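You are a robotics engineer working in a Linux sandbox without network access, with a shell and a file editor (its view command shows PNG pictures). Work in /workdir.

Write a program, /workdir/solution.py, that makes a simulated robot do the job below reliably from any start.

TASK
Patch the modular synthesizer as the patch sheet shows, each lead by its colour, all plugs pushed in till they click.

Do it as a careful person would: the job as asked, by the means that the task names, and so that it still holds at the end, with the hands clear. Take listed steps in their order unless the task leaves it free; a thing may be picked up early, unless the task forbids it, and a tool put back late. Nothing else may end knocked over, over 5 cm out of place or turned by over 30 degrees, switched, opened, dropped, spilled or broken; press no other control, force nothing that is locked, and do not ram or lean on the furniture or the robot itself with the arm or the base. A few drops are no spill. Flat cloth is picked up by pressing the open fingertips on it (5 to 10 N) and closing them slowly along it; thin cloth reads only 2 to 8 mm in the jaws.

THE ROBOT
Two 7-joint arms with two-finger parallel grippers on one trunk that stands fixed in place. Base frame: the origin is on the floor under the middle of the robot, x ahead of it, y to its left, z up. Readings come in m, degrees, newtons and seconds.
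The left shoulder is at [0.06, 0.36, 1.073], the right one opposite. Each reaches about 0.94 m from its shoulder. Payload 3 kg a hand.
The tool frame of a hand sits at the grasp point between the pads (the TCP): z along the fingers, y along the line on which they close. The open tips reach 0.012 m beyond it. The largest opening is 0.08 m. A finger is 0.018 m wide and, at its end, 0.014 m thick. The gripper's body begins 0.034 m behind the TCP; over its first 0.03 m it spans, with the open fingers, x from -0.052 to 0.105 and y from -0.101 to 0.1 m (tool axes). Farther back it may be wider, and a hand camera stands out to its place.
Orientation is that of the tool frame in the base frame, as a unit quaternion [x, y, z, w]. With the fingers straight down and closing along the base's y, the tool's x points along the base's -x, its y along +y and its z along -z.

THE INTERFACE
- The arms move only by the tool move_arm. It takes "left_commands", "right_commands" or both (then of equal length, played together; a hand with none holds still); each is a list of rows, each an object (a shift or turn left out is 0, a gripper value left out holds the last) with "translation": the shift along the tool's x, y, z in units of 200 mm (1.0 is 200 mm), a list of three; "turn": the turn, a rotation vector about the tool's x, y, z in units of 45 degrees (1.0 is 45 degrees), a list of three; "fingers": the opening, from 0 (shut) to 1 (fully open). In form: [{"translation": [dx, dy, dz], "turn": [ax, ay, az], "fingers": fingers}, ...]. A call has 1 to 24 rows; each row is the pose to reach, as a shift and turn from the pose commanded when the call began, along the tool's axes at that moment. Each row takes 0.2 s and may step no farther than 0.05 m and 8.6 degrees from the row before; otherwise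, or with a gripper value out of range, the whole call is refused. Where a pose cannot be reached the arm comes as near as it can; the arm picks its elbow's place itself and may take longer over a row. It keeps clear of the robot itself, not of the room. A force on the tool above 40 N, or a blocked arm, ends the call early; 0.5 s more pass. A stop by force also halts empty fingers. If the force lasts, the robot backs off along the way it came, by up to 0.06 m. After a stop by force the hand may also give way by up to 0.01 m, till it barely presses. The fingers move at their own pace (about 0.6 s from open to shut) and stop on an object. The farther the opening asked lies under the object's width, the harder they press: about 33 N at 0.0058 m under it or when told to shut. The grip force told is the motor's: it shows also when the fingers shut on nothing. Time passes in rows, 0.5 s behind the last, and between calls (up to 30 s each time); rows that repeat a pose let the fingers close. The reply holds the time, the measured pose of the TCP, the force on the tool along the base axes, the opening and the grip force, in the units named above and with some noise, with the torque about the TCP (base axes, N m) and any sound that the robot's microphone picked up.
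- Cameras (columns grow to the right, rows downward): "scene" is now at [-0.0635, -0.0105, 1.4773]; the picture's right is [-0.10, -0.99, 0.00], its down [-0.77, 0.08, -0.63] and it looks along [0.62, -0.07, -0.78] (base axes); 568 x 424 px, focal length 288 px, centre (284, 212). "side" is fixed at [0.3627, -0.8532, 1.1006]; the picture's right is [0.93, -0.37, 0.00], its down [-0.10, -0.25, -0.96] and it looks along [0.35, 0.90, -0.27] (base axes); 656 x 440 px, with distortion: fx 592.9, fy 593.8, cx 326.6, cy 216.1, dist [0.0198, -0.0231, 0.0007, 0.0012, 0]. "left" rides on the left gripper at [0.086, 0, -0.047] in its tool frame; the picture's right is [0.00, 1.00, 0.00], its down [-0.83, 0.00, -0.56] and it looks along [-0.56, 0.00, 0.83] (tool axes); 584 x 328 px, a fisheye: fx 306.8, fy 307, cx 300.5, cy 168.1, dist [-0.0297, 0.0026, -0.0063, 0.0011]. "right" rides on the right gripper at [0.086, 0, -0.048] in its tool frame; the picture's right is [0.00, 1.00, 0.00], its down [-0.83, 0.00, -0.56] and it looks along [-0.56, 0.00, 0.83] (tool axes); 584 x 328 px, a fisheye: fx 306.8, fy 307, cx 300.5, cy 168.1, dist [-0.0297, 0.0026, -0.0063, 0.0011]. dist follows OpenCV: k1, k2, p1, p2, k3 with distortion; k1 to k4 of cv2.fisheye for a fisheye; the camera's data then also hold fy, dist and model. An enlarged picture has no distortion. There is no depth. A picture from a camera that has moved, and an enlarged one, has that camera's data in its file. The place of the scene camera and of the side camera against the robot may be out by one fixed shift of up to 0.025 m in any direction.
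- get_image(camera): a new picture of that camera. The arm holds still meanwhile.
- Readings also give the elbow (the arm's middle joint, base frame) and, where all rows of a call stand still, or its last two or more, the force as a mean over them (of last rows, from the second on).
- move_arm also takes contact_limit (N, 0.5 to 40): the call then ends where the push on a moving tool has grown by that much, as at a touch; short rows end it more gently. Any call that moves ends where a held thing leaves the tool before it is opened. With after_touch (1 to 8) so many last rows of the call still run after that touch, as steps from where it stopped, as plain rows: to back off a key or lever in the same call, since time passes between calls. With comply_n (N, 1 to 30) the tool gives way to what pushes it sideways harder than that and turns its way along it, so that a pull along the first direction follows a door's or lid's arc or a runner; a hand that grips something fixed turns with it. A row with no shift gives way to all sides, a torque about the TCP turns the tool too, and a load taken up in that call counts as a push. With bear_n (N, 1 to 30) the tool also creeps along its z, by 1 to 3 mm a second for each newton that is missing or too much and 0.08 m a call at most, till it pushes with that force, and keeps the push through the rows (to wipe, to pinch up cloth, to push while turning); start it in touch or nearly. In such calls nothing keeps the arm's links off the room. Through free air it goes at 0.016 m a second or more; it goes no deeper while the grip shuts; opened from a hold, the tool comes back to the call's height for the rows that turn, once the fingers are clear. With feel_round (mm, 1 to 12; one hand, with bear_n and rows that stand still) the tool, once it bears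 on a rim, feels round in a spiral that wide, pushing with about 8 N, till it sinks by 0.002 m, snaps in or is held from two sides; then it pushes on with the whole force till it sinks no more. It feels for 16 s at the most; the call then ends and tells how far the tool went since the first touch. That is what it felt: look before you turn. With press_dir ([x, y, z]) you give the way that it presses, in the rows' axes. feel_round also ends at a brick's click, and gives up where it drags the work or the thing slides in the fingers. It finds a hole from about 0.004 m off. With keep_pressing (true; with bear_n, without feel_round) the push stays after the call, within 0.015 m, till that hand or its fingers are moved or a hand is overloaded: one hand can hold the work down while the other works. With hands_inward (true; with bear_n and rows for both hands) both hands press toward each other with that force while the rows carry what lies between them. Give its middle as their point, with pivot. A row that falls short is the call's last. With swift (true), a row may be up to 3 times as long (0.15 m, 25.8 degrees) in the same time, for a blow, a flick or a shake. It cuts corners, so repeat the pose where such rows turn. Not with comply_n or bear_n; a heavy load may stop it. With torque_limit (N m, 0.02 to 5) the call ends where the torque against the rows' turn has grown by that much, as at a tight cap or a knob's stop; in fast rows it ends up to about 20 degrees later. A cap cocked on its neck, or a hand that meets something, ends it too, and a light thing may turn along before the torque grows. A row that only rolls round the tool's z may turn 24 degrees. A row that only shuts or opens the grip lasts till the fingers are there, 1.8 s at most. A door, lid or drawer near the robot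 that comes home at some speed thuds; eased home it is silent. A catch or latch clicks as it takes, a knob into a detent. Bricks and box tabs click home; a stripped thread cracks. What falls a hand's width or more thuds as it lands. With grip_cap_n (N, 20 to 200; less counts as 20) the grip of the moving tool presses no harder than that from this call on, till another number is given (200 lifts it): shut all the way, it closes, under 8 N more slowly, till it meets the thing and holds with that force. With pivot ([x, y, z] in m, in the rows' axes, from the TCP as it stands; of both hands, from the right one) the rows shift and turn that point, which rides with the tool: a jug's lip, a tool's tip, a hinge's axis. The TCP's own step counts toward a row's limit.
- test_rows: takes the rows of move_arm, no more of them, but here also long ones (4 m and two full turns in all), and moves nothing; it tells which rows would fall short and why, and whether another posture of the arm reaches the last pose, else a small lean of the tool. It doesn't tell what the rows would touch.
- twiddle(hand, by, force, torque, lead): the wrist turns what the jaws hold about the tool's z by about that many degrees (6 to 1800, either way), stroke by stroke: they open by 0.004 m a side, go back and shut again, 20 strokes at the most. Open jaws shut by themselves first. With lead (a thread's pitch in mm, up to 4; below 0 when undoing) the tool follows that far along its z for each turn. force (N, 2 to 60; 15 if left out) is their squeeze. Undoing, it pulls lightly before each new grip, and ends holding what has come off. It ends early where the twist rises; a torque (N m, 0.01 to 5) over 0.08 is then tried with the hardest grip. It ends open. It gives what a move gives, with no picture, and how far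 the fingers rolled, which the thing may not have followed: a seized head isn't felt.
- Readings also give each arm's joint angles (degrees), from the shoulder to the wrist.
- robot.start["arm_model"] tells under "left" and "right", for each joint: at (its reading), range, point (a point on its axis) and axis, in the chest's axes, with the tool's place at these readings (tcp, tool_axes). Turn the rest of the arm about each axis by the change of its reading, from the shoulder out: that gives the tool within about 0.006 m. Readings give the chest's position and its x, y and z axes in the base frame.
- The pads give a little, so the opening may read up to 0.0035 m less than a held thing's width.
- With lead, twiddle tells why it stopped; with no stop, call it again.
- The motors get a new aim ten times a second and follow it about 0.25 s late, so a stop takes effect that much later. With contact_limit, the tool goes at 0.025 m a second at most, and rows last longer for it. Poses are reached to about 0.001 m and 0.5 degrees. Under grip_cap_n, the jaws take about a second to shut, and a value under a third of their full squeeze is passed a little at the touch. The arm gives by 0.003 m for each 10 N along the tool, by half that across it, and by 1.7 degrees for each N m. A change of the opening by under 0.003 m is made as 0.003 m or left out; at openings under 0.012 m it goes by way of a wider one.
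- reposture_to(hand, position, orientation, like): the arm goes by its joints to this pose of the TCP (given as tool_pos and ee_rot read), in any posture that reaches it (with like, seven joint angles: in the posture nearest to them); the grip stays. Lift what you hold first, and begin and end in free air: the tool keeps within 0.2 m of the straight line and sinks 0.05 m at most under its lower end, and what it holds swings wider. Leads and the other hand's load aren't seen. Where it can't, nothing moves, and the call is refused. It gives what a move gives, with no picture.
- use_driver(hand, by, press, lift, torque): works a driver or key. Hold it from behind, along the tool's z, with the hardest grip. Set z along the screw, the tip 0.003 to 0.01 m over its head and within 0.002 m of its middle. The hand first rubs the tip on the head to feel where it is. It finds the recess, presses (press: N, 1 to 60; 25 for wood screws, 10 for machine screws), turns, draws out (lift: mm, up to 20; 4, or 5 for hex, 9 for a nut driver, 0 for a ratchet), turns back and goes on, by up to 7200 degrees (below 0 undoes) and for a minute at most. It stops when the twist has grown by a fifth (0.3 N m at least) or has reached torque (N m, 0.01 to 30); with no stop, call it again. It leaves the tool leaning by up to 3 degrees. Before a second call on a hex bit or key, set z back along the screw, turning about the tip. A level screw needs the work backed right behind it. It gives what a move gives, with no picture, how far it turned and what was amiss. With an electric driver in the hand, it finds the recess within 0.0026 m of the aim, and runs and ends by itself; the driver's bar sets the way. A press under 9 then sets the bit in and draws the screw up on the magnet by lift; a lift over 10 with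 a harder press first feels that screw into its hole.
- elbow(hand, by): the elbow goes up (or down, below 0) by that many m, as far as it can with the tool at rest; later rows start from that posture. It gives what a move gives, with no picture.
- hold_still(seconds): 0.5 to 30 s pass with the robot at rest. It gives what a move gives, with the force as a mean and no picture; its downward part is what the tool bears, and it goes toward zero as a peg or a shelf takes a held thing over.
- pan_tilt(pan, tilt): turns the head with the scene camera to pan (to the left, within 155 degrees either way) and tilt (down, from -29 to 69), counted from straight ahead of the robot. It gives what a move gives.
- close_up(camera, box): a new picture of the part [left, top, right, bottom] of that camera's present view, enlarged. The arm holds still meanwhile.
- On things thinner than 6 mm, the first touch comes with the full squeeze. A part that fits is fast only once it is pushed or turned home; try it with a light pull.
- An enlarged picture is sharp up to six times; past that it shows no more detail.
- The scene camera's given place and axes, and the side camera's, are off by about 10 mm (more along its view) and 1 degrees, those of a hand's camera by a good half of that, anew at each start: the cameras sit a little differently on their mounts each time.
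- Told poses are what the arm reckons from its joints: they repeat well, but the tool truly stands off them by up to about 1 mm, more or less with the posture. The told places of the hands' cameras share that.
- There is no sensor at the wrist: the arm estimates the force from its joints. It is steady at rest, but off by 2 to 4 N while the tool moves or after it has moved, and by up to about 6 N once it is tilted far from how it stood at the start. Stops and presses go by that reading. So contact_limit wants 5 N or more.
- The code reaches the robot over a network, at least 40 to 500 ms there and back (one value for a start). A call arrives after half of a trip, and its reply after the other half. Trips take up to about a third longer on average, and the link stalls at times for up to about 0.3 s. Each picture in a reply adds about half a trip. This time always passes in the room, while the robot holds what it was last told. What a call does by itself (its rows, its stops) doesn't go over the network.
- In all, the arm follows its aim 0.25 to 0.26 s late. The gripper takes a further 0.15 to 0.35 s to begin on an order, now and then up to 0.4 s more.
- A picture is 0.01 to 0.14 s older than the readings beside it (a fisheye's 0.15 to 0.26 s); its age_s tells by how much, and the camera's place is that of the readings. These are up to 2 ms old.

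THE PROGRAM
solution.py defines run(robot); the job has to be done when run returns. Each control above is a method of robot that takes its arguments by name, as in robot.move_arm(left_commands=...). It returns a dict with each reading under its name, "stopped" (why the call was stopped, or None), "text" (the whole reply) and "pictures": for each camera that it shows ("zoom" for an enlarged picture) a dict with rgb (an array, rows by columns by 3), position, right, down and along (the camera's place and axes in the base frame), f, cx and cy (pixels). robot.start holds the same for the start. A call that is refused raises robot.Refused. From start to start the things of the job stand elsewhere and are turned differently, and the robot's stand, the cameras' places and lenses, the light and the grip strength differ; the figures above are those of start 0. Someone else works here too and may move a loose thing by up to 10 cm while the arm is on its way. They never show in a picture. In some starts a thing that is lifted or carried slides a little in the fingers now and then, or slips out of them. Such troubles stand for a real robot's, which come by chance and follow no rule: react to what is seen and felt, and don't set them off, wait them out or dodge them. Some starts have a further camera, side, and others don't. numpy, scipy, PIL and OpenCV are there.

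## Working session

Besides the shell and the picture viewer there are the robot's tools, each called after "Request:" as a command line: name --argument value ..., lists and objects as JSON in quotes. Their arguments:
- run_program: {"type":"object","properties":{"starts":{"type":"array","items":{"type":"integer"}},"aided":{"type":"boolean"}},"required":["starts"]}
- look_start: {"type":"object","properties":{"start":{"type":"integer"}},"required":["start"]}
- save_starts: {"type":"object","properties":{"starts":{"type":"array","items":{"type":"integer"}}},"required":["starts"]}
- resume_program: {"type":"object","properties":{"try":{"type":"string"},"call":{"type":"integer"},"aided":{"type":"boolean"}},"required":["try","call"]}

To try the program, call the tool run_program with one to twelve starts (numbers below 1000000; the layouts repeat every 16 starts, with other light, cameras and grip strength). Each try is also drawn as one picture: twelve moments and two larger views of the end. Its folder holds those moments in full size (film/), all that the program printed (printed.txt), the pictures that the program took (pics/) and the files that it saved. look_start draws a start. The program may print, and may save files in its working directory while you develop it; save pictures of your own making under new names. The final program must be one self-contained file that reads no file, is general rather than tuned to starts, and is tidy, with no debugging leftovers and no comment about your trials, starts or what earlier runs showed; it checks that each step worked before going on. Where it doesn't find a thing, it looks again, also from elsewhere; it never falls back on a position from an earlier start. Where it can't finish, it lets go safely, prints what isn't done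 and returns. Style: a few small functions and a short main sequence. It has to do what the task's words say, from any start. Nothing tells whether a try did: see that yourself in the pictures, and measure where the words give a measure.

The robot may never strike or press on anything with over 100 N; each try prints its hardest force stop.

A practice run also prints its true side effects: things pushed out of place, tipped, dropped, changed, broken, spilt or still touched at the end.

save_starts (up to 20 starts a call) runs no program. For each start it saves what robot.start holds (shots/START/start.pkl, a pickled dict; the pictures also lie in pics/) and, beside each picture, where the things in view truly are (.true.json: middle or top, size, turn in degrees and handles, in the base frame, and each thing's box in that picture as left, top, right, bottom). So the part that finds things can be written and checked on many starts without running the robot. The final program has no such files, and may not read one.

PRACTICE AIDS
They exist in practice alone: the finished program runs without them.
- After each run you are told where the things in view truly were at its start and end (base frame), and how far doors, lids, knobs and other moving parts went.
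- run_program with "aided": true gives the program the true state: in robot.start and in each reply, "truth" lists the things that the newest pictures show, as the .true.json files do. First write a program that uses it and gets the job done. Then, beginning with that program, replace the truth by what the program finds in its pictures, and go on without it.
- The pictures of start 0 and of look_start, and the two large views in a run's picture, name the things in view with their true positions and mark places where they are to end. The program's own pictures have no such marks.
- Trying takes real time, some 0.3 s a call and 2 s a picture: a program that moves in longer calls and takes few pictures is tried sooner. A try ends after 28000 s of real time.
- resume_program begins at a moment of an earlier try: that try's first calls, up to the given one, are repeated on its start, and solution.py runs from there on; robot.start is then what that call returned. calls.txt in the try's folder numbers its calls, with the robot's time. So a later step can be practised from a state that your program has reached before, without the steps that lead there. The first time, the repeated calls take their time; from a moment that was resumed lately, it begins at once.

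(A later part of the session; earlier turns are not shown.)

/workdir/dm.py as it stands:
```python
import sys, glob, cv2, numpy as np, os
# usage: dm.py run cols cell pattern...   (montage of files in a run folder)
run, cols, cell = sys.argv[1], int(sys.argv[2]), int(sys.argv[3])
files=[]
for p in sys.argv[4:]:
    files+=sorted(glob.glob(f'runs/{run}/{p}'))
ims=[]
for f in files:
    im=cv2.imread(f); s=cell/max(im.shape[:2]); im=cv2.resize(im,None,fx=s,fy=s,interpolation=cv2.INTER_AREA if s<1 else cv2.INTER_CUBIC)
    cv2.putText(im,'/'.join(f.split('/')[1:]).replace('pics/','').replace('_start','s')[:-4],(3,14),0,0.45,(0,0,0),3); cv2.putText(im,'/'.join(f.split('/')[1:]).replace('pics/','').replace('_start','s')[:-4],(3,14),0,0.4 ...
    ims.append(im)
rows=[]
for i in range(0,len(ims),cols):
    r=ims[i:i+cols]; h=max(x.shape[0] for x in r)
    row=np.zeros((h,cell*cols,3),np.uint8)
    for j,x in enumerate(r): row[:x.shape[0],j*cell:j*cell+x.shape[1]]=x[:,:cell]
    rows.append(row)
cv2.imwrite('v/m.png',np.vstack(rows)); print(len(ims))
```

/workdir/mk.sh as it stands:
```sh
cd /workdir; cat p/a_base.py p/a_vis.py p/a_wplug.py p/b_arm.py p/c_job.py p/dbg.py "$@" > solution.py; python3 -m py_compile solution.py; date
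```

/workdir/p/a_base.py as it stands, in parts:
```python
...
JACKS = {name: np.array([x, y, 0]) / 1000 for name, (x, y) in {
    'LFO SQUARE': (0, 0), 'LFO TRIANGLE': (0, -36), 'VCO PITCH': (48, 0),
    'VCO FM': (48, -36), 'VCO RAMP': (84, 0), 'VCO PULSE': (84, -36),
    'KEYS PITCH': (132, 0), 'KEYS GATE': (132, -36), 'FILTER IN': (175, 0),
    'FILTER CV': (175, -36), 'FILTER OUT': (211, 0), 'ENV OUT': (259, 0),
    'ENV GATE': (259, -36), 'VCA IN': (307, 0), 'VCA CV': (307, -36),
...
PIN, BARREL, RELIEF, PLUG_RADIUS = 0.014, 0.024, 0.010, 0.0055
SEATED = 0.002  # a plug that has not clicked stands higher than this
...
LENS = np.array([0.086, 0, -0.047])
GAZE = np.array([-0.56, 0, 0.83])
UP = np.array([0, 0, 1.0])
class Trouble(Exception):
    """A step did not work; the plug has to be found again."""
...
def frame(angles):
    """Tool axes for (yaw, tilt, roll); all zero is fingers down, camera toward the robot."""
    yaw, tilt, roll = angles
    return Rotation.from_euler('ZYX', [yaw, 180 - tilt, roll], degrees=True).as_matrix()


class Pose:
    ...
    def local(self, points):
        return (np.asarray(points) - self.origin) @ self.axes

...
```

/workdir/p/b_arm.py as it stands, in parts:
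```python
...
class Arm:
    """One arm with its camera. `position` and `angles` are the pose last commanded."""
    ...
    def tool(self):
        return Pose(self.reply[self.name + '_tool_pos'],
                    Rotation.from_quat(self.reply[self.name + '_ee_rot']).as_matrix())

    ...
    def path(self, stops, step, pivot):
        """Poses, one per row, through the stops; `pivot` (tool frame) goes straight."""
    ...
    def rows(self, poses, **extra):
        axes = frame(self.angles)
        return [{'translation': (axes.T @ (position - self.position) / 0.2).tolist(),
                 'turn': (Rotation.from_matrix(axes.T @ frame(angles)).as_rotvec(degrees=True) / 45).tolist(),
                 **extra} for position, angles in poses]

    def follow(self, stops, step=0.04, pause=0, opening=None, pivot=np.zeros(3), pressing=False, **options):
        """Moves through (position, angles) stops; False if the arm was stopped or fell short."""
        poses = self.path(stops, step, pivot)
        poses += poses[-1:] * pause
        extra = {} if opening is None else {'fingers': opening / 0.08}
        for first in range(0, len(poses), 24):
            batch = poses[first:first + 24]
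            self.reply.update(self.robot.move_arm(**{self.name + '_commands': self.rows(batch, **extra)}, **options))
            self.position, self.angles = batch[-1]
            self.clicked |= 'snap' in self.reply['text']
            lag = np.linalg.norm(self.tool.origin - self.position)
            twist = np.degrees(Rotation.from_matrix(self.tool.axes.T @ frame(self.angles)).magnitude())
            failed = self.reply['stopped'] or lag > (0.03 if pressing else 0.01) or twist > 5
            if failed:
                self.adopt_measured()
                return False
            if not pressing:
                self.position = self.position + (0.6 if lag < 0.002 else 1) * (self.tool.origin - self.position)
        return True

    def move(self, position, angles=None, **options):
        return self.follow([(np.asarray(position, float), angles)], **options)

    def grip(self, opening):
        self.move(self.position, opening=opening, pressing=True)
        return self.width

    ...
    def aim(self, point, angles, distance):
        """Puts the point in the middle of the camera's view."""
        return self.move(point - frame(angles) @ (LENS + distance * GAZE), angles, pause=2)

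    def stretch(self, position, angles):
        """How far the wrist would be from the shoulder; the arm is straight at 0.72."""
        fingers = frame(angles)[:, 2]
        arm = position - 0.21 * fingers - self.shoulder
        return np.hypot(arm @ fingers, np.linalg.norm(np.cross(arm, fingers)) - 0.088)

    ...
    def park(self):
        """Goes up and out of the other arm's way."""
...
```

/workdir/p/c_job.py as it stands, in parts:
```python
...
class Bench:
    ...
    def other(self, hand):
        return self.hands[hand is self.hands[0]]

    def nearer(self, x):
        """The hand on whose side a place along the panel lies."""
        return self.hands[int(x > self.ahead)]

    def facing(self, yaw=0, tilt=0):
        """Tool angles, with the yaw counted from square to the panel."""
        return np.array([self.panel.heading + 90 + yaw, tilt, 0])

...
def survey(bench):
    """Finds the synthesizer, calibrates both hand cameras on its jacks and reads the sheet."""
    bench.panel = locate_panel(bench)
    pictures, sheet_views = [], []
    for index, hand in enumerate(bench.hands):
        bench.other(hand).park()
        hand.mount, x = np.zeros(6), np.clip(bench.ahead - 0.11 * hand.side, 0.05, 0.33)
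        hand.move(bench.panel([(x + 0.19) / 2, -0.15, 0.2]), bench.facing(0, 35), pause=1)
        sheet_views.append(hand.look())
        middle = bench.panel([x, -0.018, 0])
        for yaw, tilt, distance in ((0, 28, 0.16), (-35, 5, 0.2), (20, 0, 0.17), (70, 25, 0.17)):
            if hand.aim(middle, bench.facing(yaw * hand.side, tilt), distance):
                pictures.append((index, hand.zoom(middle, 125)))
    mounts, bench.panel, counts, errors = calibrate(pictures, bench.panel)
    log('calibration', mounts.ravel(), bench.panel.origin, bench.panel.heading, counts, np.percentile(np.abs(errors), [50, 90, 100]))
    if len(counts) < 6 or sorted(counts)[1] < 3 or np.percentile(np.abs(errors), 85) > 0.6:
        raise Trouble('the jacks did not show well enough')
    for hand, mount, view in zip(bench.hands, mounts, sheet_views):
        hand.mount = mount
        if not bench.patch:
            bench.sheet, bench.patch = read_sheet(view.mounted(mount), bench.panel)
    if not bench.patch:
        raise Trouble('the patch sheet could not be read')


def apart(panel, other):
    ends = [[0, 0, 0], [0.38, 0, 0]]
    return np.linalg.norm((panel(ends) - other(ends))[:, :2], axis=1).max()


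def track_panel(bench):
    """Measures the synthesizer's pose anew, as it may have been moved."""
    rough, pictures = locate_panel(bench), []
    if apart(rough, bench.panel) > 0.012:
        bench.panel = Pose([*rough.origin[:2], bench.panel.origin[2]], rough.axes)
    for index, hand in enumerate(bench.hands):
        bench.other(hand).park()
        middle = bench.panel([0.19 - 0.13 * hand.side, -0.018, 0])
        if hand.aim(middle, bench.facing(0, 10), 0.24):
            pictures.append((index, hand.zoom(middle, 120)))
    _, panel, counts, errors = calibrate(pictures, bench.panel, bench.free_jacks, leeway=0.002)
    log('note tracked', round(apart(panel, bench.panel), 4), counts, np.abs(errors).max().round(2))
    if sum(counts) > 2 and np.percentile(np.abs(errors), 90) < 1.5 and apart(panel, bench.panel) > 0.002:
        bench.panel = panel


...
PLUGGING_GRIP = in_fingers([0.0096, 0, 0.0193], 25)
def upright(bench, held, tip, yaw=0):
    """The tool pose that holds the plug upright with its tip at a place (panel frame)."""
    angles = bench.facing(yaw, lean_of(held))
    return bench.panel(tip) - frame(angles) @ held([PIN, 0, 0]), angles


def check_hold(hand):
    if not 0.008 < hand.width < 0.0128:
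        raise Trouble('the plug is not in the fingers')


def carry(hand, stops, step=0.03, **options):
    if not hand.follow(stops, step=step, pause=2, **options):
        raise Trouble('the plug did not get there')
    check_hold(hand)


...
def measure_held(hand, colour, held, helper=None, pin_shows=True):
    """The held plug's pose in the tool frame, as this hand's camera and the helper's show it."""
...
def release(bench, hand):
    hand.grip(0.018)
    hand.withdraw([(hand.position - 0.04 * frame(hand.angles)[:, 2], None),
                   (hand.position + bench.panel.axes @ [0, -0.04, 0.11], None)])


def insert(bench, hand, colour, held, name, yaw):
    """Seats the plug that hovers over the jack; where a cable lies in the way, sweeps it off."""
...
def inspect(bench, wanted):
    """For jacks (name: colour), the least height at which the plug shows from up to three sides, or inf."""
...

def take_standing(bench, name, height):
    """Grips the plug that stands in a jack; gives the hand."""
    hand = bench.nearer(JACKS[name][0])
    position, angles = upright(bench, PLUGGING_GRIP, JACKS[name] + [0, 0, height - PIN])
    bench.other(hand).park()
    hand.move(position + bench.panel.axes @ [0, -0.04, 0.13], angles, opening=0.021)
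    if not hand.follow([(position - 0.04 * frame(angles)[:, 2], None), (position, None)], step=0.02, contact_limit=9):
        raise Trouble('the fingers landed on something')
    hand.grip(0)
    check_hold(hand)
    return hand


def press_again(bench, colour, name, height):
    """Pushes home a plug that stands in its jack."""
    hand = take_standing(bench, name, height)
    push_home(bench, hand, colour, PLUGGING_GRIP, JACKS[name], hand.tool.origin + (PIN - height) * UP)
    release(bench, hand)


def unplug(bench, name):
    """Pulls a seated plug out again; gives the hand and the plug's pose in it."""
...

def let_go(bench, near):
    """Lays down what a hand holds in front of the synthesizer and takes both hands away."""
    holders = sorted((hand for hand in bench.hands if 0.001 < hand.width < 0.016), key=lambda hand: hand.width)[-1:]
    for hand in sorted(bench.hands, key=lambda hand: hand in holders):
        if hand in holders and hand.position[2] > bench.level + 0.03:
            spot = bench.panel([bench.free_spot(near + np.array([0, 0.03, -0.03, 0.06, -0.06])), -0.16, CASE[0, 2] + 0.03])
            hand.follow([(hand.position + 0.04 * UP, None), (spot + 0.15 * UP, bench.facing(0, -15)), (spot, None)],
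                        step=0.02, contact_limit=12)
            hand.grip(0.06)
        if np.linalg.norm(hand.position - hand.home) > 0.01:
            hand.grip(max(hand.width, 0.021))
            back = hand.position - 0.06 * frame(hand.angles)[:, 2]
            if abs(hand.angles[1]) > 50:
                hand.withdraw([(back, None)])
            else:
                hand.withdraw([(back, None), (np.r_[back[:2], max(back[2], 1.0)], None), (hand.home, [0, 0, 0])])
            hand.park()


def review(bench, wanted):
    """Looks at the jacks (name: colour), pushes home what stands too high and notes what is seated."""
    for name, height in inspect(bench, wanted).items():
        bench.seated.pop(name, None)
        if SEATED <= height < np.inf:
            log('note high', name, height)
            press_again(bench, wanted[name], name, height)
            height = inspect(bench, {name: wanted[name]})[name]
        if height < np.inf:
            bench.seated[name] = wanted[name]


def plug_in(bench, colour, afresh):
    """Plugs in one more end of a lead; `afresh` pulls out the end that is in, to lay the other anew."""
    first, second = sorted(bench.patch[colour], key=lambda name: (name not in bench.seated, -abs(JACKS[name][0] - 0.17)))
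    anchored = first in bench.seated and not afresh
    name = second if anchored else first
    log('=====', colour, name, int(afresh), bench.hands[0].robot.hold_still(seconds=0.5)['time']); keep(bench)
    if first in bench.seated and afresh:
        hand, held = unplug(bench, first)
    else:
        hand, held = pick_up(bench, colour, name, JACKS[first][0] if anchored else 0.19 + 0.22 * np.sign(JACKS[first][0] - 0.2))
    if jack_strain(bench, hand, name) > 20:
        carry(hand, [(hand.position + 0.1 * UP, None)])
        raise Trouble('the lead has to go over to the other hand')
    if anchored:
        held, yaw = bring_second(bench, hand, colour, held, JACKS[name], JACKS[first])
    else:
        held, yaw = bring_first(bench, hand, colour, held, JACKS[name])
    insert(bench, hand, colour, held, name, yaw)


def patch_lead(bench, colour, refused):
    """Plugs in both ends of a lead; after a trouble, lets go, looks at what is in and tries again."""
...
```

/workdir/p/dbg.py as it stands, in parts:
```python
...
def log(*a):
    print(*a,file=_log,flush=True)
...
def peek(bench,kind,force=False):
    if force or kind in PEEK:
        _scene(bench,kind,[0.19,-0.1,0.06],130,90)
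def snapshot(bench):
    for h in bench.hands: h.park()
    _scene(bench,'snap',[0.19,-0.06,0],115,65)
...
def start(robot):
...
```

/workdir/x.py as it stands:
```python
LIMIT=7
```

```bash
cd /workdir && cat > e10.py <<'EOF'
LIMIT=1
PEEK=('hover',)
def run(robot):
    bench=start(robot)
    colour='pink' if bench.ahead>0.15 else 'yellow'
    ends=bench.patch[colour]
    plug_in(bench,colour,False)
    peek(bench,'one',True)
    track_panel(bench)
    review(bench,dict.fromkeys(ends,colour))
    plug_in(bench,colour,True)
    peek(bench,'again',True)
    patch_lead(bench,colour,robot.Refused)
    # pull one 4 mm, release, review
    hand=take_standing(bench,ends[0],0)
    for i in range(12):
        hand.move(hand.position+0.0015*UP,pressing=True); log('pull',hand.tool.origin,hand.force,hand.reply['text'][-40:])
        if 'heard' in hand.reply['text']: break
        if bench.panel.local(hand.tool(PLUGGING_GRIP.origin))[2]>0.004: break
    release(bench,hand)
    review(bench,dict.fromkeys(ends,colour))
    snapshot(bench)
    print(bench.seated)
EOF
sh mk.sh e10.py
```

```text
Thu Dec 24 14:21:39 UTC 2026
```

Request:
run_program --starts '[1,2]'

```text
start 1: the program ran to its end; ended at 423 s after 222 calls; force stops 0; side effects: none; picture: runs/017_start1/film.png
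truly, at the start (base frame, m): yellow patch lead middle [0.651, 0.321, 0.743]; yellow plug middle [0.636, 0.226, 0.745], turned -63.0 degrees; yellow plug middle [0.595, 0.243, 0.745], turned -162.0 degrees; green patch lead middle [0.644, -0.185, 0.745]; green plug middle [0.572, -0.116, 0.745], turned 180.0 degrees; green plug middle [0.614, -0.103, 0.745], turned 161.0 degrees; red patch lead middle [0.888, 0.413, 0.743]; red plug middle [0.866, 0.32, 0.745], turned -167.0 degrees; red plug middle [0.827, 0.34, 0.745], turned -167.0 degrees; blue patch lead middle [0.588, 0.455, 0.743]; blue plug middle [0.609, 0.362, 0.745], turned -141.0 degrees; blue plug middle [0.565, 0.362, 0.745], turned -41.0 degrees; orange patch lead middle [0.582, -0.303, 0.743]; orange plug middle [0.61, -0.211, 0.745], turned 110.0 degrees; orange plug middle [0.648, -0.233, 0.745], turned -8.0 degrees; purple patch lead middle [0.651, 0.054, 0.743]
truly, at the end (base frame, m): yellow patch lead middle [0.651, 0.321, 0.743]; yellow plug middle [0.636, 0.226, 0.745], turned -63.0 degrees; yellow plug middle [0.595, 0.243, 0.745], turned -162.0 degrees; green patch lead middle [0.644, -0.185, 0.745]; green plug middle [0.572, -0.116, 0.745], turned 180.0 degrees; green plug middle [0.614, -0.103, 0.745], turned 161.0 degrees; red patch lead middle [0.888, 0.413, 0.743]; red plug middle [0.866, 0.32, 0.745], turned -167.0 degrees; red plug middle [0.827, 0.34, 0.745], turned -167.0 degrees; blue patch lead middle [0.588, 0.455, 0.743]; blue plug middle [0.609, 0.362, 0.745], turned -141.0 degrees; blue plug middle [0.565, 0.362, 0.745], turned -41.0 degrees; orange patch lead middle [0.582, -0.303, 0.743]; orange plug middle [0.61, -0.211, 0.745], turned 110.0 degrees; orange plug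 middle [0.648, -0.233, 0.745], turned -8.0 degrees; purple patch lead middle [0.651, 0.054, 0.743]
{'VCA OUT': 'pink', 'MAIN IN': 'pink'}

start 2: the program ran to its end; ended at 338 s after 219 calls; force stops 0; side effects: none; picture: runs/017_start2/film.png
truly, at the start (base frame, m): yellow patch lead middle [0.634, 0.444, 0.743]; yellow plug middle [0.674, 0.356, 0.745], turned -95.0 degrees; yellow plug middle [0.631, 0.348, 0.745], turned -129.0 degrees; green patch lead middle [0.749, -0.243, 0.743]; green plug middle [0.739, -0.148, 0.745], turned 33.0 degrees; green plug middle [0.783, -0.154, 0.745], turned 133.0 degrees; red patch lead middle [0.757, 0.528, 0.743]; red plug middle [0.799, 0.442, 0.745], turned -128.0 degrees; red plug middle [0.756, 0.433, 0.745], turned -128.0 degrees; blue patch lead middle [0.667, 0.532, 0.743]; blue plug middle [0.691, 0.439, 0.745], turned -139.0 degrees; blue plug middle [0.646, 0.439, 0.746], turned 90.0 degrees; orange patch lead middle [0.678, -0.239, 0.743]; orange plug middle [0.632, -0.155, 0.745], turned 155.0 degrees; orange plug middle [0.674, -0.144, 0.745], turned 55.0 degrees; purple patch lead middle [0.629, 0.176, 0.743]
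truly, at the end (base frame, m): yellow patch lead middle [0.634, 0.444, 0.743]; yellow plug middle [0.674, 0.356, 0.745], turned -95.0 degrees; yellow plug middle [0.631, 0.348, 0.745], turned -129.0 degrees; green patch lead middle [0.744, -0.243, 0.743]; green plug middle [0.739, -0.148, 0.745], turned 21.0 degrees; green plug middle [0.783, -0.154, 0.745], turned 136.0 degrees; red patch lead middle [0.757, 0.528, 0.743]; red plug middle [0.799, 0.442, 0.745], turned -128.0 degrees; red plug middle [0.756, 0.433, 0.745], turned -128.0 degrees; blue patch lead middle [0.667, 0.532, 0.743]; blue plug middle [0.691, 0.439, 0.745], turned -139.0 degrees; blue plug middle [0.646, 0.439, 0.746], turned 90.0 degrees; orange patch lead middle [0.677, -0.24, 0.743]; orange plug middle [0.632, -0.155, 0.745], turned 151.0 degrees; orange plug middle [0.674, -0.144, 0.745], turned 57.0 degrees; purple patch lead middle [0.629, 0.176, 0.743]
{'VCA OUT': 'pink', 'MAIN IN': 'pink'}
```

```bash
cd /workdir && for r in 017_start1 017_start2; do grep -v '^    ok\|^scene\|^state\|^show\|^short\|^search' runs/$r/log.txt | cut -c1-170; done; python3 dm.py '017_start*' 5 320 'd*hover*' 'd*one*' 'd*again*' 'd*inspect*' 'd*trouble*' 'd*swept*' 'd*snap*'
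```

```text
calibration [ 0.0038 -0.0018  0.0038 -0.0042  0.0137 -0.0042 -0.0009 -0.0036 -0.0038 -0.0044  0.0101 -0.0032] [0.7836 0.2205 0.7935] -93.36486859797311 [7, 10, 8, 8, 5, 8
===== pink MAIN IN 0 50.0
grasp 7.9 right [ 0.844  -0.2546  0.7553] [-103.  -28.    0.]
grasp 8.2 right [ 0.8426 -0.2521  0.7552] [-102.  -25.    0.]
spot -0.10499999999999998
jack MAIN IN True 3 [ 0.4382 -0.4579 -0.264 ]
poke 0 0 [-0.155   0.6009 -3.3776] [0.7 1.3 2.8]
poke 0 0 [-0.142   0.6704 -7.5805] [1.5 1.4 3.4]
push True [ -0.0881  -0.2055 -14.275 ] [ 2.5  0.  11.7]
gap -0.5 [0.7 0.3 1.2]
note tracked 0.0007 [8, 6] 0.59
inspect 8 VCA OUT 0 {'VCA OUT': None, 'MAIN IN': 0.4}
inspect 9 VCA OUT 35 {'VCA OUT': None, 'MAIN IN': 0.0}
inspect 10 VCA OUT -35 {'VCA OUT': None, 'MAIN IN': 0.8}
===== pink MAIN IN 1 168.0
note unplug [ 1.   0.3 -1.2] 0.0115
spot -0.10499999999999998
jack MAIN IN True 3 [ 0.3098 -0.5551 -0.2547]
poke 0 0 [-0.516   0.458  -3.9151] [-0.5 -0.8  4.3]
poke 0 0 [-0.4349  0.0848 -7.3154] [-3.7 -1.4  8.8]
push True [  0.1174  -0.2936 -14.5156] [ 1.2 -0.8 12.5]
gap -0.4 [0.8 0.  2.8]
===== pink VCA OUT 0 252.7
grasp 1.4 right [ 0.6198 -0.0684  0.7544] [ -3. -15.   0.]
grasp 3.2 right [ 0.6165 -0.0681  0.7599] [-11.   0.   9.]
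jack VCA OUT True 4 [ 0.1609  0.2427 -0.4489]
poke 0 0 [-0.182   0.2573 -3.5385] [-0.6 -0.3  2.2]
poke 0 0 [-0.1725  0.1299 -5.0396] [-2.7 -1.3  7. ]
push False [-0.3054  0.0822 -9.1359] [-0.1 -2.8 20.1]
gap 4.8 [0.8 0.2 0.7]
push True [  0.       0.     -14.8359] [ 1.7 -0.1 14.1]
gap -1.0 [1.2 0.3 2.7]
pull [ 0.764  -0.1217  0.8149] [ 2.4  0.3 -4.7] , 0.0, 1.0]]
head pan, tilt: [8.6, 46.1]
pull [ 0.7641 -0.1217  0.8152] [ 1.   0.  -7.5] , 0.0, 1.0]]
head pan, tilt: [8.6, 46.1]
pull [ 0.7643 -0.1218  0.8179] [-0.2 -0.1 -7. ] , 0.0, 1.0]]
head pan, tilt: [8.6, 46.1]
pull [ 0.7642 -0.1217  0.8227] [-2.9 -1.6 -0.9] , 0.0, 1.0]]
head pan, tilt: [8.6, 46.1]
inspect 24 VCA OUT 0 {'VCA OUT': 7.6, 'MAIN IN': 0.4}
inspect 25 VCA OUT 35 {'VCA OUT': 7.2, 'MAIN IN': 0.0}
inspect 26 VCA OUT -35 {'VCA OUT': 7.6, 'MAIN IN': 0.8}
note high VCA OUT 0.0072
push False [ -0.0998  -0.0059 -14.7   ] [ 1.9  0.4 11.2]
gap -1.1 [1.5 0.7 2.8]
push False [  0.0059  -0.0998 -14.4   ] [-1.6 -1.  13.6]
gap -1.1 [1.4 0.7 2.4]
push False [  0.0176  -0.2995 -14.4   ] [-0.4 -2.3 20. ]
gap -1.2 [1.6 0.4 2.2]
inspect 30 VCA OUT 0 {'VCA OUT': 0.0}
calibration [ 0.0001  0.0005  0.019   0.0063  0.0106  0.01   -0.0042  0.0033 -0.0001  0.0275  0.0096  0.0124] [0.793  0.3238 0.7937] -92.86899266589282 [5, 9, 6, 11, 6, 8
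===== pink MAIN IN 0 39.6
    BAD right t=42.7 at [0.6221, -0.0905, 1.0118] F [-0.4, -1.1, 0.4] w 0.0 q [-1, 17, 29, 109, -9, 54, 30] el [0.22, -0.32, 1.35]  [1.0, 2.0, -2.0]
grasp 9.4 right [ 0.8244 -0.186   0.7546] [-113.  -15.    0.]
grasp 9.7 right [ 0.8334 -0.1865  0.755 ] [-111.  -20.    0.]
spot -0.06
jack MAIN IN True 3 [-1.1409  1.473   0.4854]
poke 0 0 [ 0.6523  1.2073 -2.9764] [1.3 0.4 3.2]
poke 0 0 [ 0.7622  0.9466 -5.3764] [2.8 0.9 3.2]
push True [ -0.015    0.2996 -13.9907] [ 2.7  1.4 12.2]
gap 0.0 [0.  0.3 1.8]
note tracked 0.0017 [8, 6] 1.55
inspect 8 VCA OUT 0 {'VCA OUT': None, 'MAIN IN': -2.0}
inspect 9 VCA OUT 35 {'VCA OUT': None, 'MAIN IN': -0.4}
inspect 10 VCA OUT -35 {'VCA OUT': None, 'MAIN IN': -2.0}
===== pink MAIN IN 1 134.9
note unplug [ 0.6 -1.7  1.4] 0.0116
spot -0.06
jack MAIN IN True 3 [-0.9609  1.4986  0.292 ]
poke 0 0 [ 0.6303  1.313  -3.4867] [-1.1 -2.1  3.5]
poke 0 0 [ 0.5913  0.9852 -7.4867] [-1.3 -3.1  4.3]
push True [ -0.2946  -0.1149 -14.0846] [ 1.4 -2.9 13.1]
gap 0.1 [ 2.2 -1.6  3.4]
===== pink VCA OUT 0 205.1
grasp 5.4 right [ 0.6175 -0.0042  0.753 ] [-3. -2.  0.]
grasp 3.9 right [ 0.6187 -0.0065  0.7601] [-9.  0.  0.]
jack VCA OUT True 3 [-0.657   0.6444  0.8326]
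poke 0 0 [ 0.656   1.3311 -4.1855] [ 0.8 -3.2  6.5]
poke 0 0 [ 0.3757  1.5195 -8.0864] [ 0.6 -3.3  4.7]
push True [  0.1049  -0.0949 -14.7885] [ 3.2 -1.1 11.9]
gap -0.5 [ 0.2 -1.1  4.4]
pull [ 0.7758 -0.0185  0.8156] [ 1.4  0.8 -0.5] .0001, 1.0]]
head pan, tilt: [9.9, 45.2]
pull [ 0.7757 -0.0186  0.8157] [ 2.2  1.4 -2.4] .0001, 1.0]]
head pan, tilt: [9.9, 45.2]
pull [ 0.7756 -0.0187  0.8157] [ 2.9  1.9 -5.5] .0001, 1.0]]
head pan, tilt: [9.9, 45.2]
pull [ 0.7755 -0.0187  0.8162] [ 3.5  0.9 -6.4] .0001, 1.0]]
head pan, tilt: [9.9, 45.2]
pull [ 0.7757 -0.0186  0.8185] [-1.   0.3 -6.3] , 0.0, 1.0]]
head pan, tilt: [9.9, 45.2]
pull [ 0.7757 -0.0185  0.8242] [-0.3 -0.7 -1.8] , 0.0, 1.0]]
head pan, tilt: [9.9, 45.2]
inspect 23 VCA OUT 0 {'VCA OUT': 8.0, 'MAIN IN': -1.6}
inspect 24 VCA OUT 35 {'VCA OUT': 8.0, 'MAIN IN': -0.4}
inspect 25 VCA OUT -35 {'VCA OUT': 7.2, 'MAIN IN': -2.0}
note high VCA OUT 0.0072
push False [ -0.2946  -0.1149 -15.7   ] [-0.3 -0.8 13.4]
gap 0.5 [-0.1 -1.1  5.4]
push False [ -0.0899  -0.2048 -14.    ] [-0.6 -2.4 14.2]
gap 0.8 [-0.3 -3.   3.9]
push False [  0.4145  -0.2796 -14.6   ] [-3.  -4.2 19.6]
gap 0.8 [-0.8 -2.8  3.9]
inspect 29 VCA OUT 0 {'VCA OUT': -1.6}
20
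```

View /workdir/v/m.png

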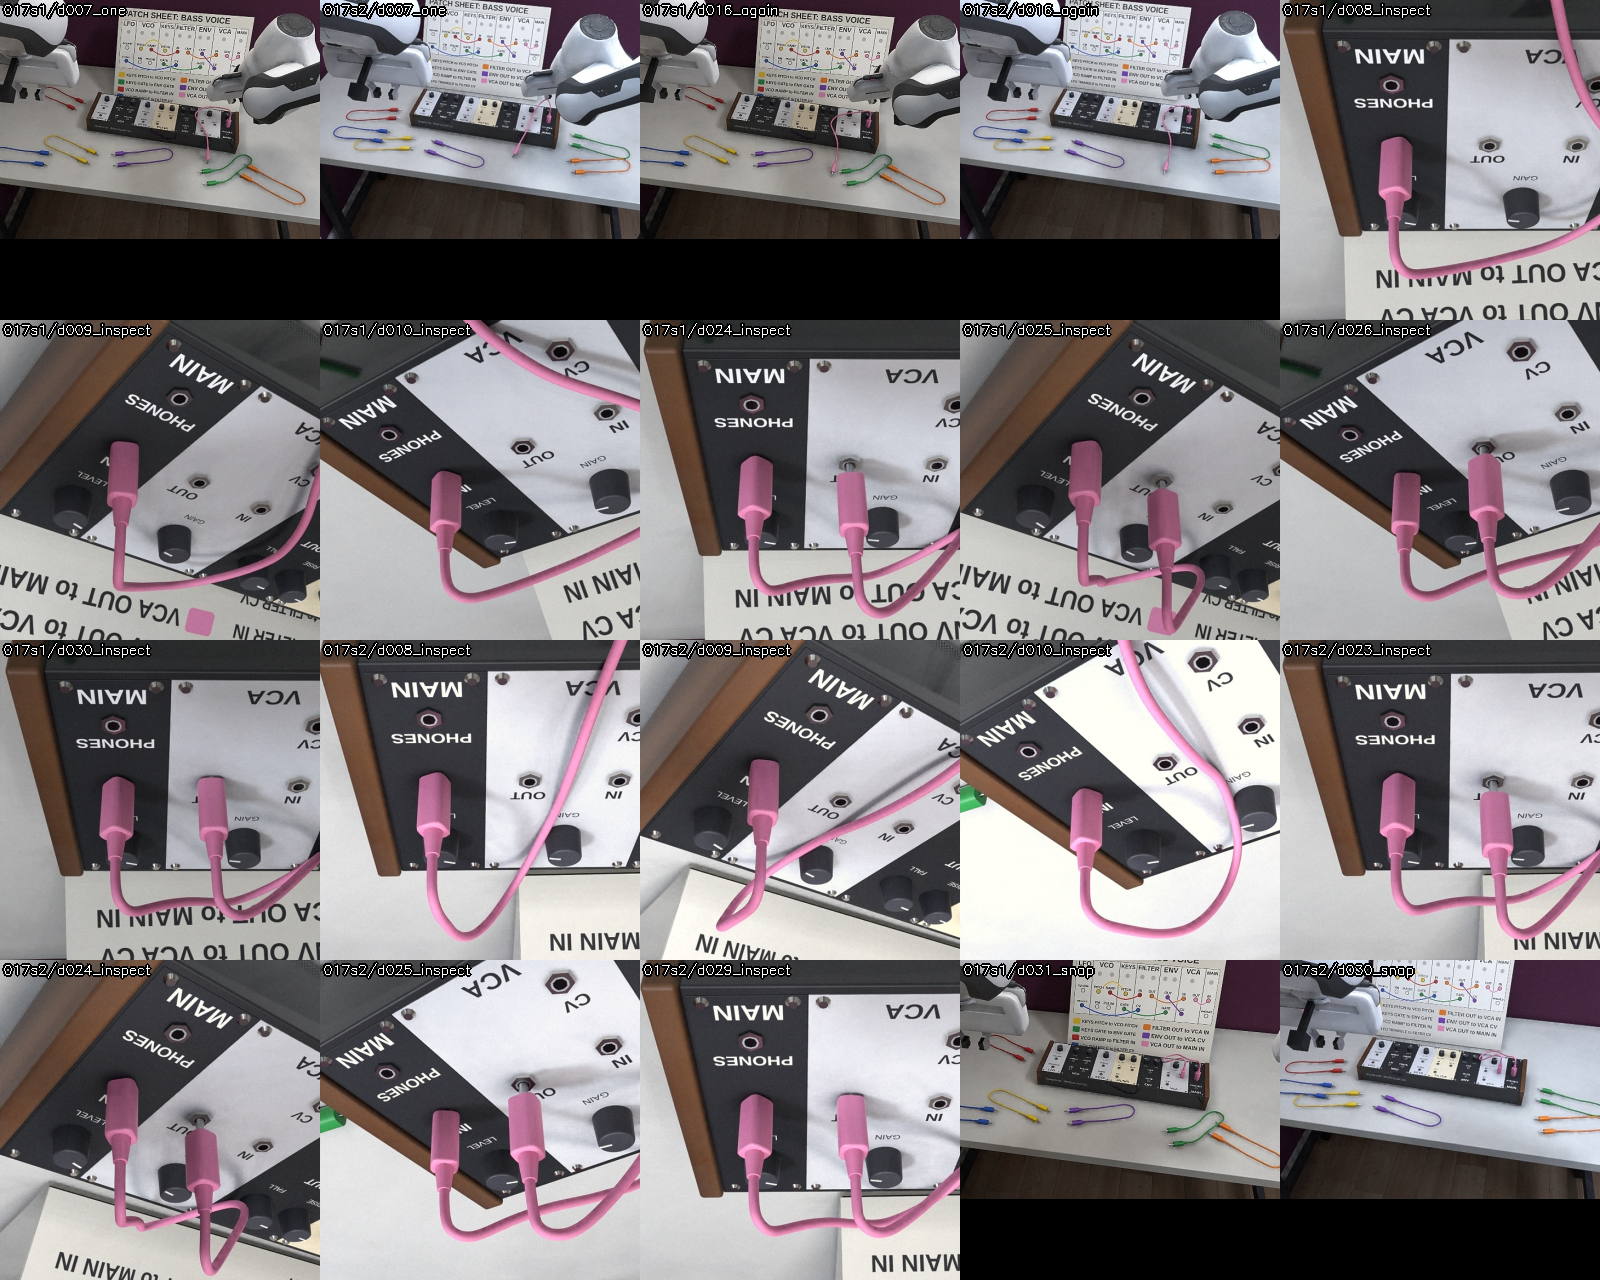

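```bash
cd /workdir && cat > e11.py <<'EOF'
def run(robot):
    h=Arm(robot,'right',dict(robot.start))
    def rep(tag,goal,ang):
        log('#',tag,((h.tool.origin-goal)*1000).round(1), Rotation.from_matrix(frame(ang).T@h.tool.axes).as_rotvec(degrees=True).round(2), round(h.reply['time'],2), h.reply['stopped'], np.round(h.reply['right_joint angles']))
    def raw(goal,ang,pause):
        poses=h.path([(np.array(goal),ang)],0.04,np.zeros(3)); poses+=poses[-1:]*pause
        h.reply.update(robot.move_arm(right_commands=h.rows(poses))); h.position,h.angles=poses[-1]
        rep('move %d rows'%len(poses),goal,ang)
        for i in range(2):
            p=robot.get_image(camera='right')['pictures']['right']; log('#  cam',np.array(p['position'])*1000,p['along'])
        h.reply.update(robot.hold_still(seconds=0.5)); rep('  hold',goal,ang)
        h.reply.update(robot.move_arm(right_commands=[{},{}])); rep('  zero',goal,ang)
    raw([0.72,-0.05,0.88],[-2,28,0],2)
    raw([0.73,-0.07,0.91],[33,5,0],2)
    raw([0.75,-0.05,0.89],[-22,0,0],2)
    raw([0.75,-0.02,0.88],[-72,25,0],2)
    raw([0.62,-0.09,1.01],[-3,3,0],1)
    raw([0.8,-0.18,0.885],[-113,-15,0],2)
    raw([0.62,-0.09,1.01],[-3,3,0],0)
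EOF
sh mk.sh e11.py
```

```text
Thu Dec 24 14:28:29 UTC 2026
```

Request:
run_program --starts '[2]'

```text
start 2: the program ran to its end; ended at 36 s after 35 calls; force stops 0; side effects: none; picture: runs/018_start2/film.png
truly, at the start (base frame, m): yellow patch lead middle [0.634, 0.444, 0.743]; yellow plug middle [0.674, 0.356, 0.745], turned -95.0 degrees; yellow plug middle [0.631, 0.348, 0.745], turned -129.0 degrees; green patch lead middle [0.749, -0.243, 0.743]; green plug middle [0.739, -0.148, 0.745], turned 33.0 degrees; green plug middle [0.783, -0.154, 0.745], turned 133.0 degrees; red patch lead middle [0.757, 0.528, 0.743]; red plug middle [0.799, 0.442, 0.745], turned -128.0 degrees; red plug middle [0.756, 0.433, 0.745], turned -128.0 degrees; blue patch lead middle [0.667, 0.532, 0.743]; blue plug middle [0.691, 0.439, 0.745], turned -139.0 degrees; blue plug middle [0.646, 0.439, 0.746], turned 90.0 degrees; orange patch lead middle [0.678, -0.239, 0.743]; orange plug middle [0.632, -0.155, 0.745], turned 155.0 degrees; orange plug middle [0.674, -0.144, 0.745], turned 55.0 degrees; purple patch lead middle [0.629, 0.176, 0.743]
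truly, at the end (base frame, m): yellow patch lead middle [0.634, 0.444, 0.743]; yellow plug middle [0.674, 0.356, 0.745], turned -95.0 degrees; yellow plug middle [0.631, 0.348, 0.745], turned -129.0 degrees; green patch lead middle [0.749, -0.243, 0.743]; green plug middle [0.739, -0.148, 0.745], turned 33.0 degrees; green plug middle [0.783, -0.154, 0.745], turned 133.0 degrees; red patch lead middle [0.757, 0.528, 0.743]; red plug middle [0.799, 0.442, 0.745], turned -128.0 degrees; red plug middle [0.756, 0.433, 0.745], turned -128.0 degrees; blue patch lead middle [0.667, 0.532, 0.743]; blue plug middle [0.691, 0.439, 0.745], turned -139.0 degrees; blue plug middle [0.646, 0.439, 0.746], turned 90.0 degrees; orange patch lead middle [0.678, -0.239, 0.743]; orange plug middle [0.632, -0.155, 0.745], turned 155.0 degrees; orange plug middle [0.674, -0.144, 0.745], turned 55.0 degrees; purple patch lead middle [0.629, 0.176, 0.743]
```

```bash
cd /workdir && cat runs/018_start2/log.txt | cut -c1-150; sed -n 1,19p runs/017_start2/log.txt | cut -c1-170
```

```text
# move 10 rows [ 0.4  0.  -0.4] [-0.02 -0.02  0.01] 2.6 None [ 30.  37.  -6. 102. -30.  18.  55.]
#  cam [622.2 -46.1 881.4] [ 0.8835 -0.0313 -0.4674]
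#  cam [622.2 -46.1 881.4] [ 0.8836 -0.0313 -0.4673]
#   hold [ 0.4  0.  -0.2] [-0.02 -0.02  0.01] 3.9 None [ 30.  37.  -6. 102. -30.  18.  55.]
#   zero [ 0.4  0.  -0.2] [-0.02 -0.02  0.01] 4.9 None [ 30.  37.  -6. 102. -30.  18.  55.]
# move 8 rows [-0.1 -0.7 -0.5] [ 0.09  0.25 -0.03] 7.0 None [  7.  41.  20.  86. -16.  51.  -1.]
#  cam [ 655.3 -118.6  949.7] [ 0.5275  0.3422 -0.7776]
#  cam [ 655.3 -118.6  949.8] [ 0.5277  0.3421 -0.7775]
#   hold [ 0.  -0.7 -0.3] [0.1  0.24 0.08] 8.3 None [  7.  41.  20.  86. -16.  51.  -1.]
#   zero [ 0.  -0.7 -0.3] [0.1  0.24 0.08] 9.3 None [  7.  41.  20.  86. -16.  51.  -1.]
# move 10 rows [-0.2 -0.2 -0.5] [ 0.11 -0.02 -0.21] 11.9 None [18. 50.  9. 70. -8. 61. 50.]
#  cam [670.6 -17.8 937. ] [ 0.521  -0.209  -0.8277]
#  cam [670.6 -17.8 937. ] [ 0.521  -0.2089 -0.8277]
#   hold [-0.2 -0.3 -0.4] [-0.    0.   -0.21] 13.2 None [18. 50.  9. 70. -8. 61. 50.]
#   zero [-0.2 -0.3 -0.4] [ 0.11 -0.02 -0.21] 14.1 None [18. 50.  9. 70. -8. 61. 50.]
# move 10 rows [-0.4 -0.1  0.1] [0.07 0.13 0.08] 16.7 None [ 38.  60. -11.  54. -15.  73. 109.]
#  cam [720.2  73.5 887.1] [ 0.2635 -0.8165 -0.5137]
#  cam [720.2  73.5 886.9] [ 0.2634 -0.8166 -0.5137]
#   hold [-0.4 -0.4 -0.2] [0.07 0.13 0.08] 18.0 None [ 38.  60. -11.  54. -15.  73. 109.]
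#   zero [-0.4 -0.4 -0.2] [0.07 0.13 0.08] 18.9 None [ 38.  60. -11.  54. -15.  73. 109.]
# move 11 rows [-0.3  0.1 -0.1] [ 0.14 -0.1  -0.14] 21.7 None [ 19.  15.   7. 109.  -4.  54.  32.]
#  cam [ 532.2  -84.7 1052.3] [ 0.605  -0.032  -0.7956]
#  cam [ 532.2  -84.7 1052.3] [ 0.605  -0.0323 -0.7956]
#   hold [-0.2  0.2 -0.3] [ 0.15 -0.1  -0.02] 23.0 None [ 19.  15.   7. 109.  -4.  54.  32.]
#   zero [-0.2  0.2 -0.2] [ 0.15 -0.1  -0.02] 24.0 None [ 19.  15.   7. 109.  -4.  54.  32.]
# move 17 rows [ 0.4 -0.6  0.1] [ 0.06 -0.08 -0.12] 27.9 None [ 16.  46.  -6.  79.  23.  48. 111.]
#  cam [ 828.3 -114.9  953. ] [-0.1291 -0.305  -0.9436]
#  cam [ 828.2 -114.8  953. ] [-0.129  -0.3051 -0.9436]
#   hold [ 0.3 -0.6  0.2] [ 0.06 -0.08 -0.12] 29.2 None [ 16.  46.  -6.  79.  23.  48. 111.]
#   zero [ 0.3 -0.6  0.2] [ 0.06 -0.08 -0.12] 30.2 None [ 16.  46.  -6.  79.  23.  48. 111.]
# move 15 rows [-0.1 -0.3 -0.5] [ 0.26 -0.1  -0.14] 33.8 None [ 20.  15.   7. 109.  -4.  54.  32.]
#  cam [ 532.3  -85.4 1052.2] [ 0.6052 -0.0341 -0.7953]
#  cam [ 532.4  -85.2 1052.5] [ 0.6055 -0.034  -0.7952]
#   hold [ 0.4 -0.5 -0.1] [ 0.15 -0.1   0.09] 35.0 None [ 20.  15.   7. 109.  -4.  54.  32.]
#   zero [ 0.4 -0.6 -0.1] [ 0.15 -0.1   0.09] 36.0 None [ 20.  15.   7. 109.  -4.  54.  32.]
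    ok  left t=1.7 at [0.5496, 0.1998, 1.0602] F [0.4, 0.2, -0.1] w 0.0 q [7, -9, 12, 133, -2, 46, 20] el [0.09, 0.34, 1.4]  [0.0, 10.0, 0.0]
    ok  right t=4.3 at [0.5502, -0.1999, 1.0596] F [-0.7, -0.6, -0.5] w 0.0 q [16, -9, 2, 133, -4, 46, 21] el [0.09, -0.35, 1.4]  [0.0, 10.0, 0.0]
    ok  right t=6.5 at [0.4797, -0.3005, 1.0599] F [0.9, 0.5, -0.4] w 0.0 q [13, -21, -4, 142, -2, 58, 10] el [0.03, -0.37, 1.4]  [0.0, 0.0, 0.0]
    ok  left t=8.0 at [0.6339, 0.1229, 0.9936] F [-2.1, -0.5, 0.4] w 0.0 q [10, 10, 10, 128, -54, 15, 67] el [0.19, 0.32, 1.37]  [-2.0, 35.0, 0.0]
    ok  left t=9.9 at [0.7216, 0.1068, 0.8677] F [-1.2, 0.6, -0.5] w 0.0 q [10, 36, 10, 106, -50, 16, 60] el [0.31, 0.3, 1.28]  [-2.0, 28.0, 0.0]
    ok  left t=12.2 at [0.736, 0.1273, 0.9109] F [-0.3, -0.3, -1.5] w 0.0 q [-11, 43, 37, 89, -29, 52, -3] el [0.33, 0.36, 1.26]  [-37.0, 5.0, 0.0]
    ok  left t=14.9 at [0.7563, 0.1021, 0.8881] F [-0.1, 1.8, -1.6] w 0.0 q [2, 50, 25, 75, -22, 60, 49] el [0.35, 0.31, 1.22]  [18.0, 0.0, 0.0]
    ok  left t=17.7 at [0.7466, 0.0598, 0.8756] F [-1.1, 0.2, -0.2] w 0.0 q [26, 52, 4, 69, -31, 66, 112] el [0.33, 0.22, 1.2]  [68.0, 25.0, 0.0]
    ok  left t=19.2 at [0.7469, 0.0602, 0.9994] F [-0.6, 1.5, -0.5] w 0.0 q [25, 44, 7, 64, -30, 77, 106] el [0.31, 0.23, 1.24]  [68.0, 25.0, 0.0]
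    ok  left t=21.8 at [0.4802, 0.3002, 1.0597] F [-0.6, -0.7, 0.3] w 0.0 q [4, -21, 3, 143, 2, 58, 6] el [0.02, 0.36, 1.4]  [0.0, 0.0, 0.0]
    ok  right t=25.0 at [0.6314, 0.0676, 0.994] F [-0.7, -2.5, 2.4] w 0.0 q [32, 24, 8, 104, -50, 34, 78] el [0.23, -0.24, 1.33]  [-2.0, 35.0, 0.0]
    ok  right t=27.0 at [0.7177, -0.0058, 0.8681] F [-1.9, -1.6, 1.1] w 0.0 q [22, 42, 7, 95, -46, 25, 67] el [0.31, -0.25, 1.25]  [-2.0, 28.0, 0.0]
    ok  right t=29.3 at [0.7306, -0.0274, 0.9104] F [1.3, -0.3, 0.4] w 0.0 q [4, 48, 31, 79, -26, 55, 7] el [0.34, -0.3, 1.23]  [33.0, 5.0, 0.0]
    ok  right t=32.0 at [0.7533, -0.0037, 0.8884] F [-1.4, 0.5, -1.0] w 0.0 q [16, 58, 19, 58, -18, 67, 56] el [0.35, -0.25, 1.18]  [-22.0, 0.0, 0.0]
    ok  right t=34.5 at [0.7455, 0.0347, 0.8758] F [-1.8, -0.8, 2.2] w 0.0 q [36, 78, 0, 22, -22, 86, 106] el [0.33, -0.17, 1.06] ['right hand out of reach, approached as
calibration [ 0.0001  0.0005  0.019   0.0063  0.0106  0.01   -0.0042  0.0033 -0.0001  0.0275  0.0096  0.0124] [0.793  0.3238 0.7937] -92.86899266589282 [5, 9, 6, 11, 6, 8
===== pink MAIN IN 0 39.6
state {'panel': ([0.7929869612971016, 0.3238348867411635, 0.7937198397851052], [[-0.050052445680306014, 0.9987465908234281, 0.0], [-0.9987465908234281, -0.050052445680306
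    BAD right t=42.7 at [0.6221, -0.0905, 1.0118] F [-0.4, -1.1, 0.4] w 0.0 q [-1, 17, 29, 109, -9, 54, 30] el [0.22, -0.32, 1.35]  [1.0, 2.0, -2.0]
```

```bash
cd /workdir && cat > ed.py <<'EOF'
def sub(f,a,b):
    f='/workdir/p/'+f+'.py'; s=open(f).read(); assert s.count(a)==1,(f,s.count(a),a); open(f,'w').write(s.replace(a,b,1))
EOF
python3 - <<'EOF'
from ed import sub
sub('b_arm','''            failed = self.reply['stopped'] or lag > (0.03 if pressing else 0.01) or twist > 5
            if failed:
''','''            short = 'out of reach' in self.reply['text'] or lag > (0.03 if pressing else 0.01) or twist > 4
            if short or self.reply['stopped']:
''')
sub('b_arm','''        """Puts the point in the middle of the camera's view."""
        return self.move(point - frame(angles) @ (LENS + distance * GAZE), angles, pause=2)
''','''        """Puts the point in the middle of the camera's view, if the arm reaches there with ease."""
        position = point - frame(angles) @ (LENS + distance * GAZE)
        return self.stretch(position, angles) < 0.685 and self.move(position, angles, pause=2)
''')
sub('c_job','''            if hand.aim(middle, bench.facing(yaw * hand.side, tilt), distance):
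''','''            if any(hand.aim(middle, bench.facing(yaw * side, tilt), distance) for side in (hand.side, -hand.side)):
''')
sub('c_job','apart(panel, bench.panel) > 0.002','apart(panel, bench.panel) > 0.003')
s=open('p/c_job.py').read()
a=s.index('def take_standing'); b=s.index('def let_go')
s=s[:a]+'''def unplug(bench, colour, name, height=0):
    """Pulls out the plug that stands in a jack; gives the hand and the plug's pose in it."""
    hand = bench.nearer(JACKS[name][0])
    position, angles = upright(bench, PLUGGING_GRIP, JACKS[name] + [0, 0, height - PIN])
    bench.other(hand).park()
    hand.move(position + bench.panel.axes @ [0, -0.04, 0.13], angles, opening=0.021)
    if not hand.follow([(position - 0.04 * frame(angles)[:, 2], None), (position, None)], step=0.02, contact_limit=9):
        raise Trouble('the fingers landed on something')
    hand.grip(0)
    check_hold(hand)
    bench.seated.pop(name, None)
    carry(hand, [(hand.position + 0.035 * UP, None)], 0.003)
    return hand, measure_held(hand, colour, PLUGGING_GRIP)


'''+s[b:]
open('p/c_job.py','w').write(s)
sub('c_job','''    """Looks at the jacks (name: colour), pushes home what stands too high and notes what is seated."""
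    for name, height in inspect(bench, wanted).items():
        bench.seated.pop(name, None)
        if SEATED <= height < np.inf:
            log('note high', name, height)
            press_again(bench, wanted[name], name, height)
            height = inspect(bench, {name: wanted[name]})[name]
        if height < np.inf:
            bench.seated[name] = wanted[name]
''','''    """Notes which jacks (name: colour) have their plugs, and plugs in anew those that stand too high."""
    heights = inspect(bench, wanted)
    for name, height in heights.items():
        bench.seated.pop(name, None)
        if height < np.inf:
            bench.seated[name] = wanted[name]
    for name, height in heights.items():
        if SEATED <= height < np.inf:
            log('note high', name, height)
            hand, held = unplug(bench, wanted[name], name, height)
            insert(bench, hand, wanted[name], held, name, 0)
''')
sub('c_job','hand, held = unplug(bench, first)','hand, held = unplug(bench, colour, first)')
EOF
sh mk.sh x.py
```

```text
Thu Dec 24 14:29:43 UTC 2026
```

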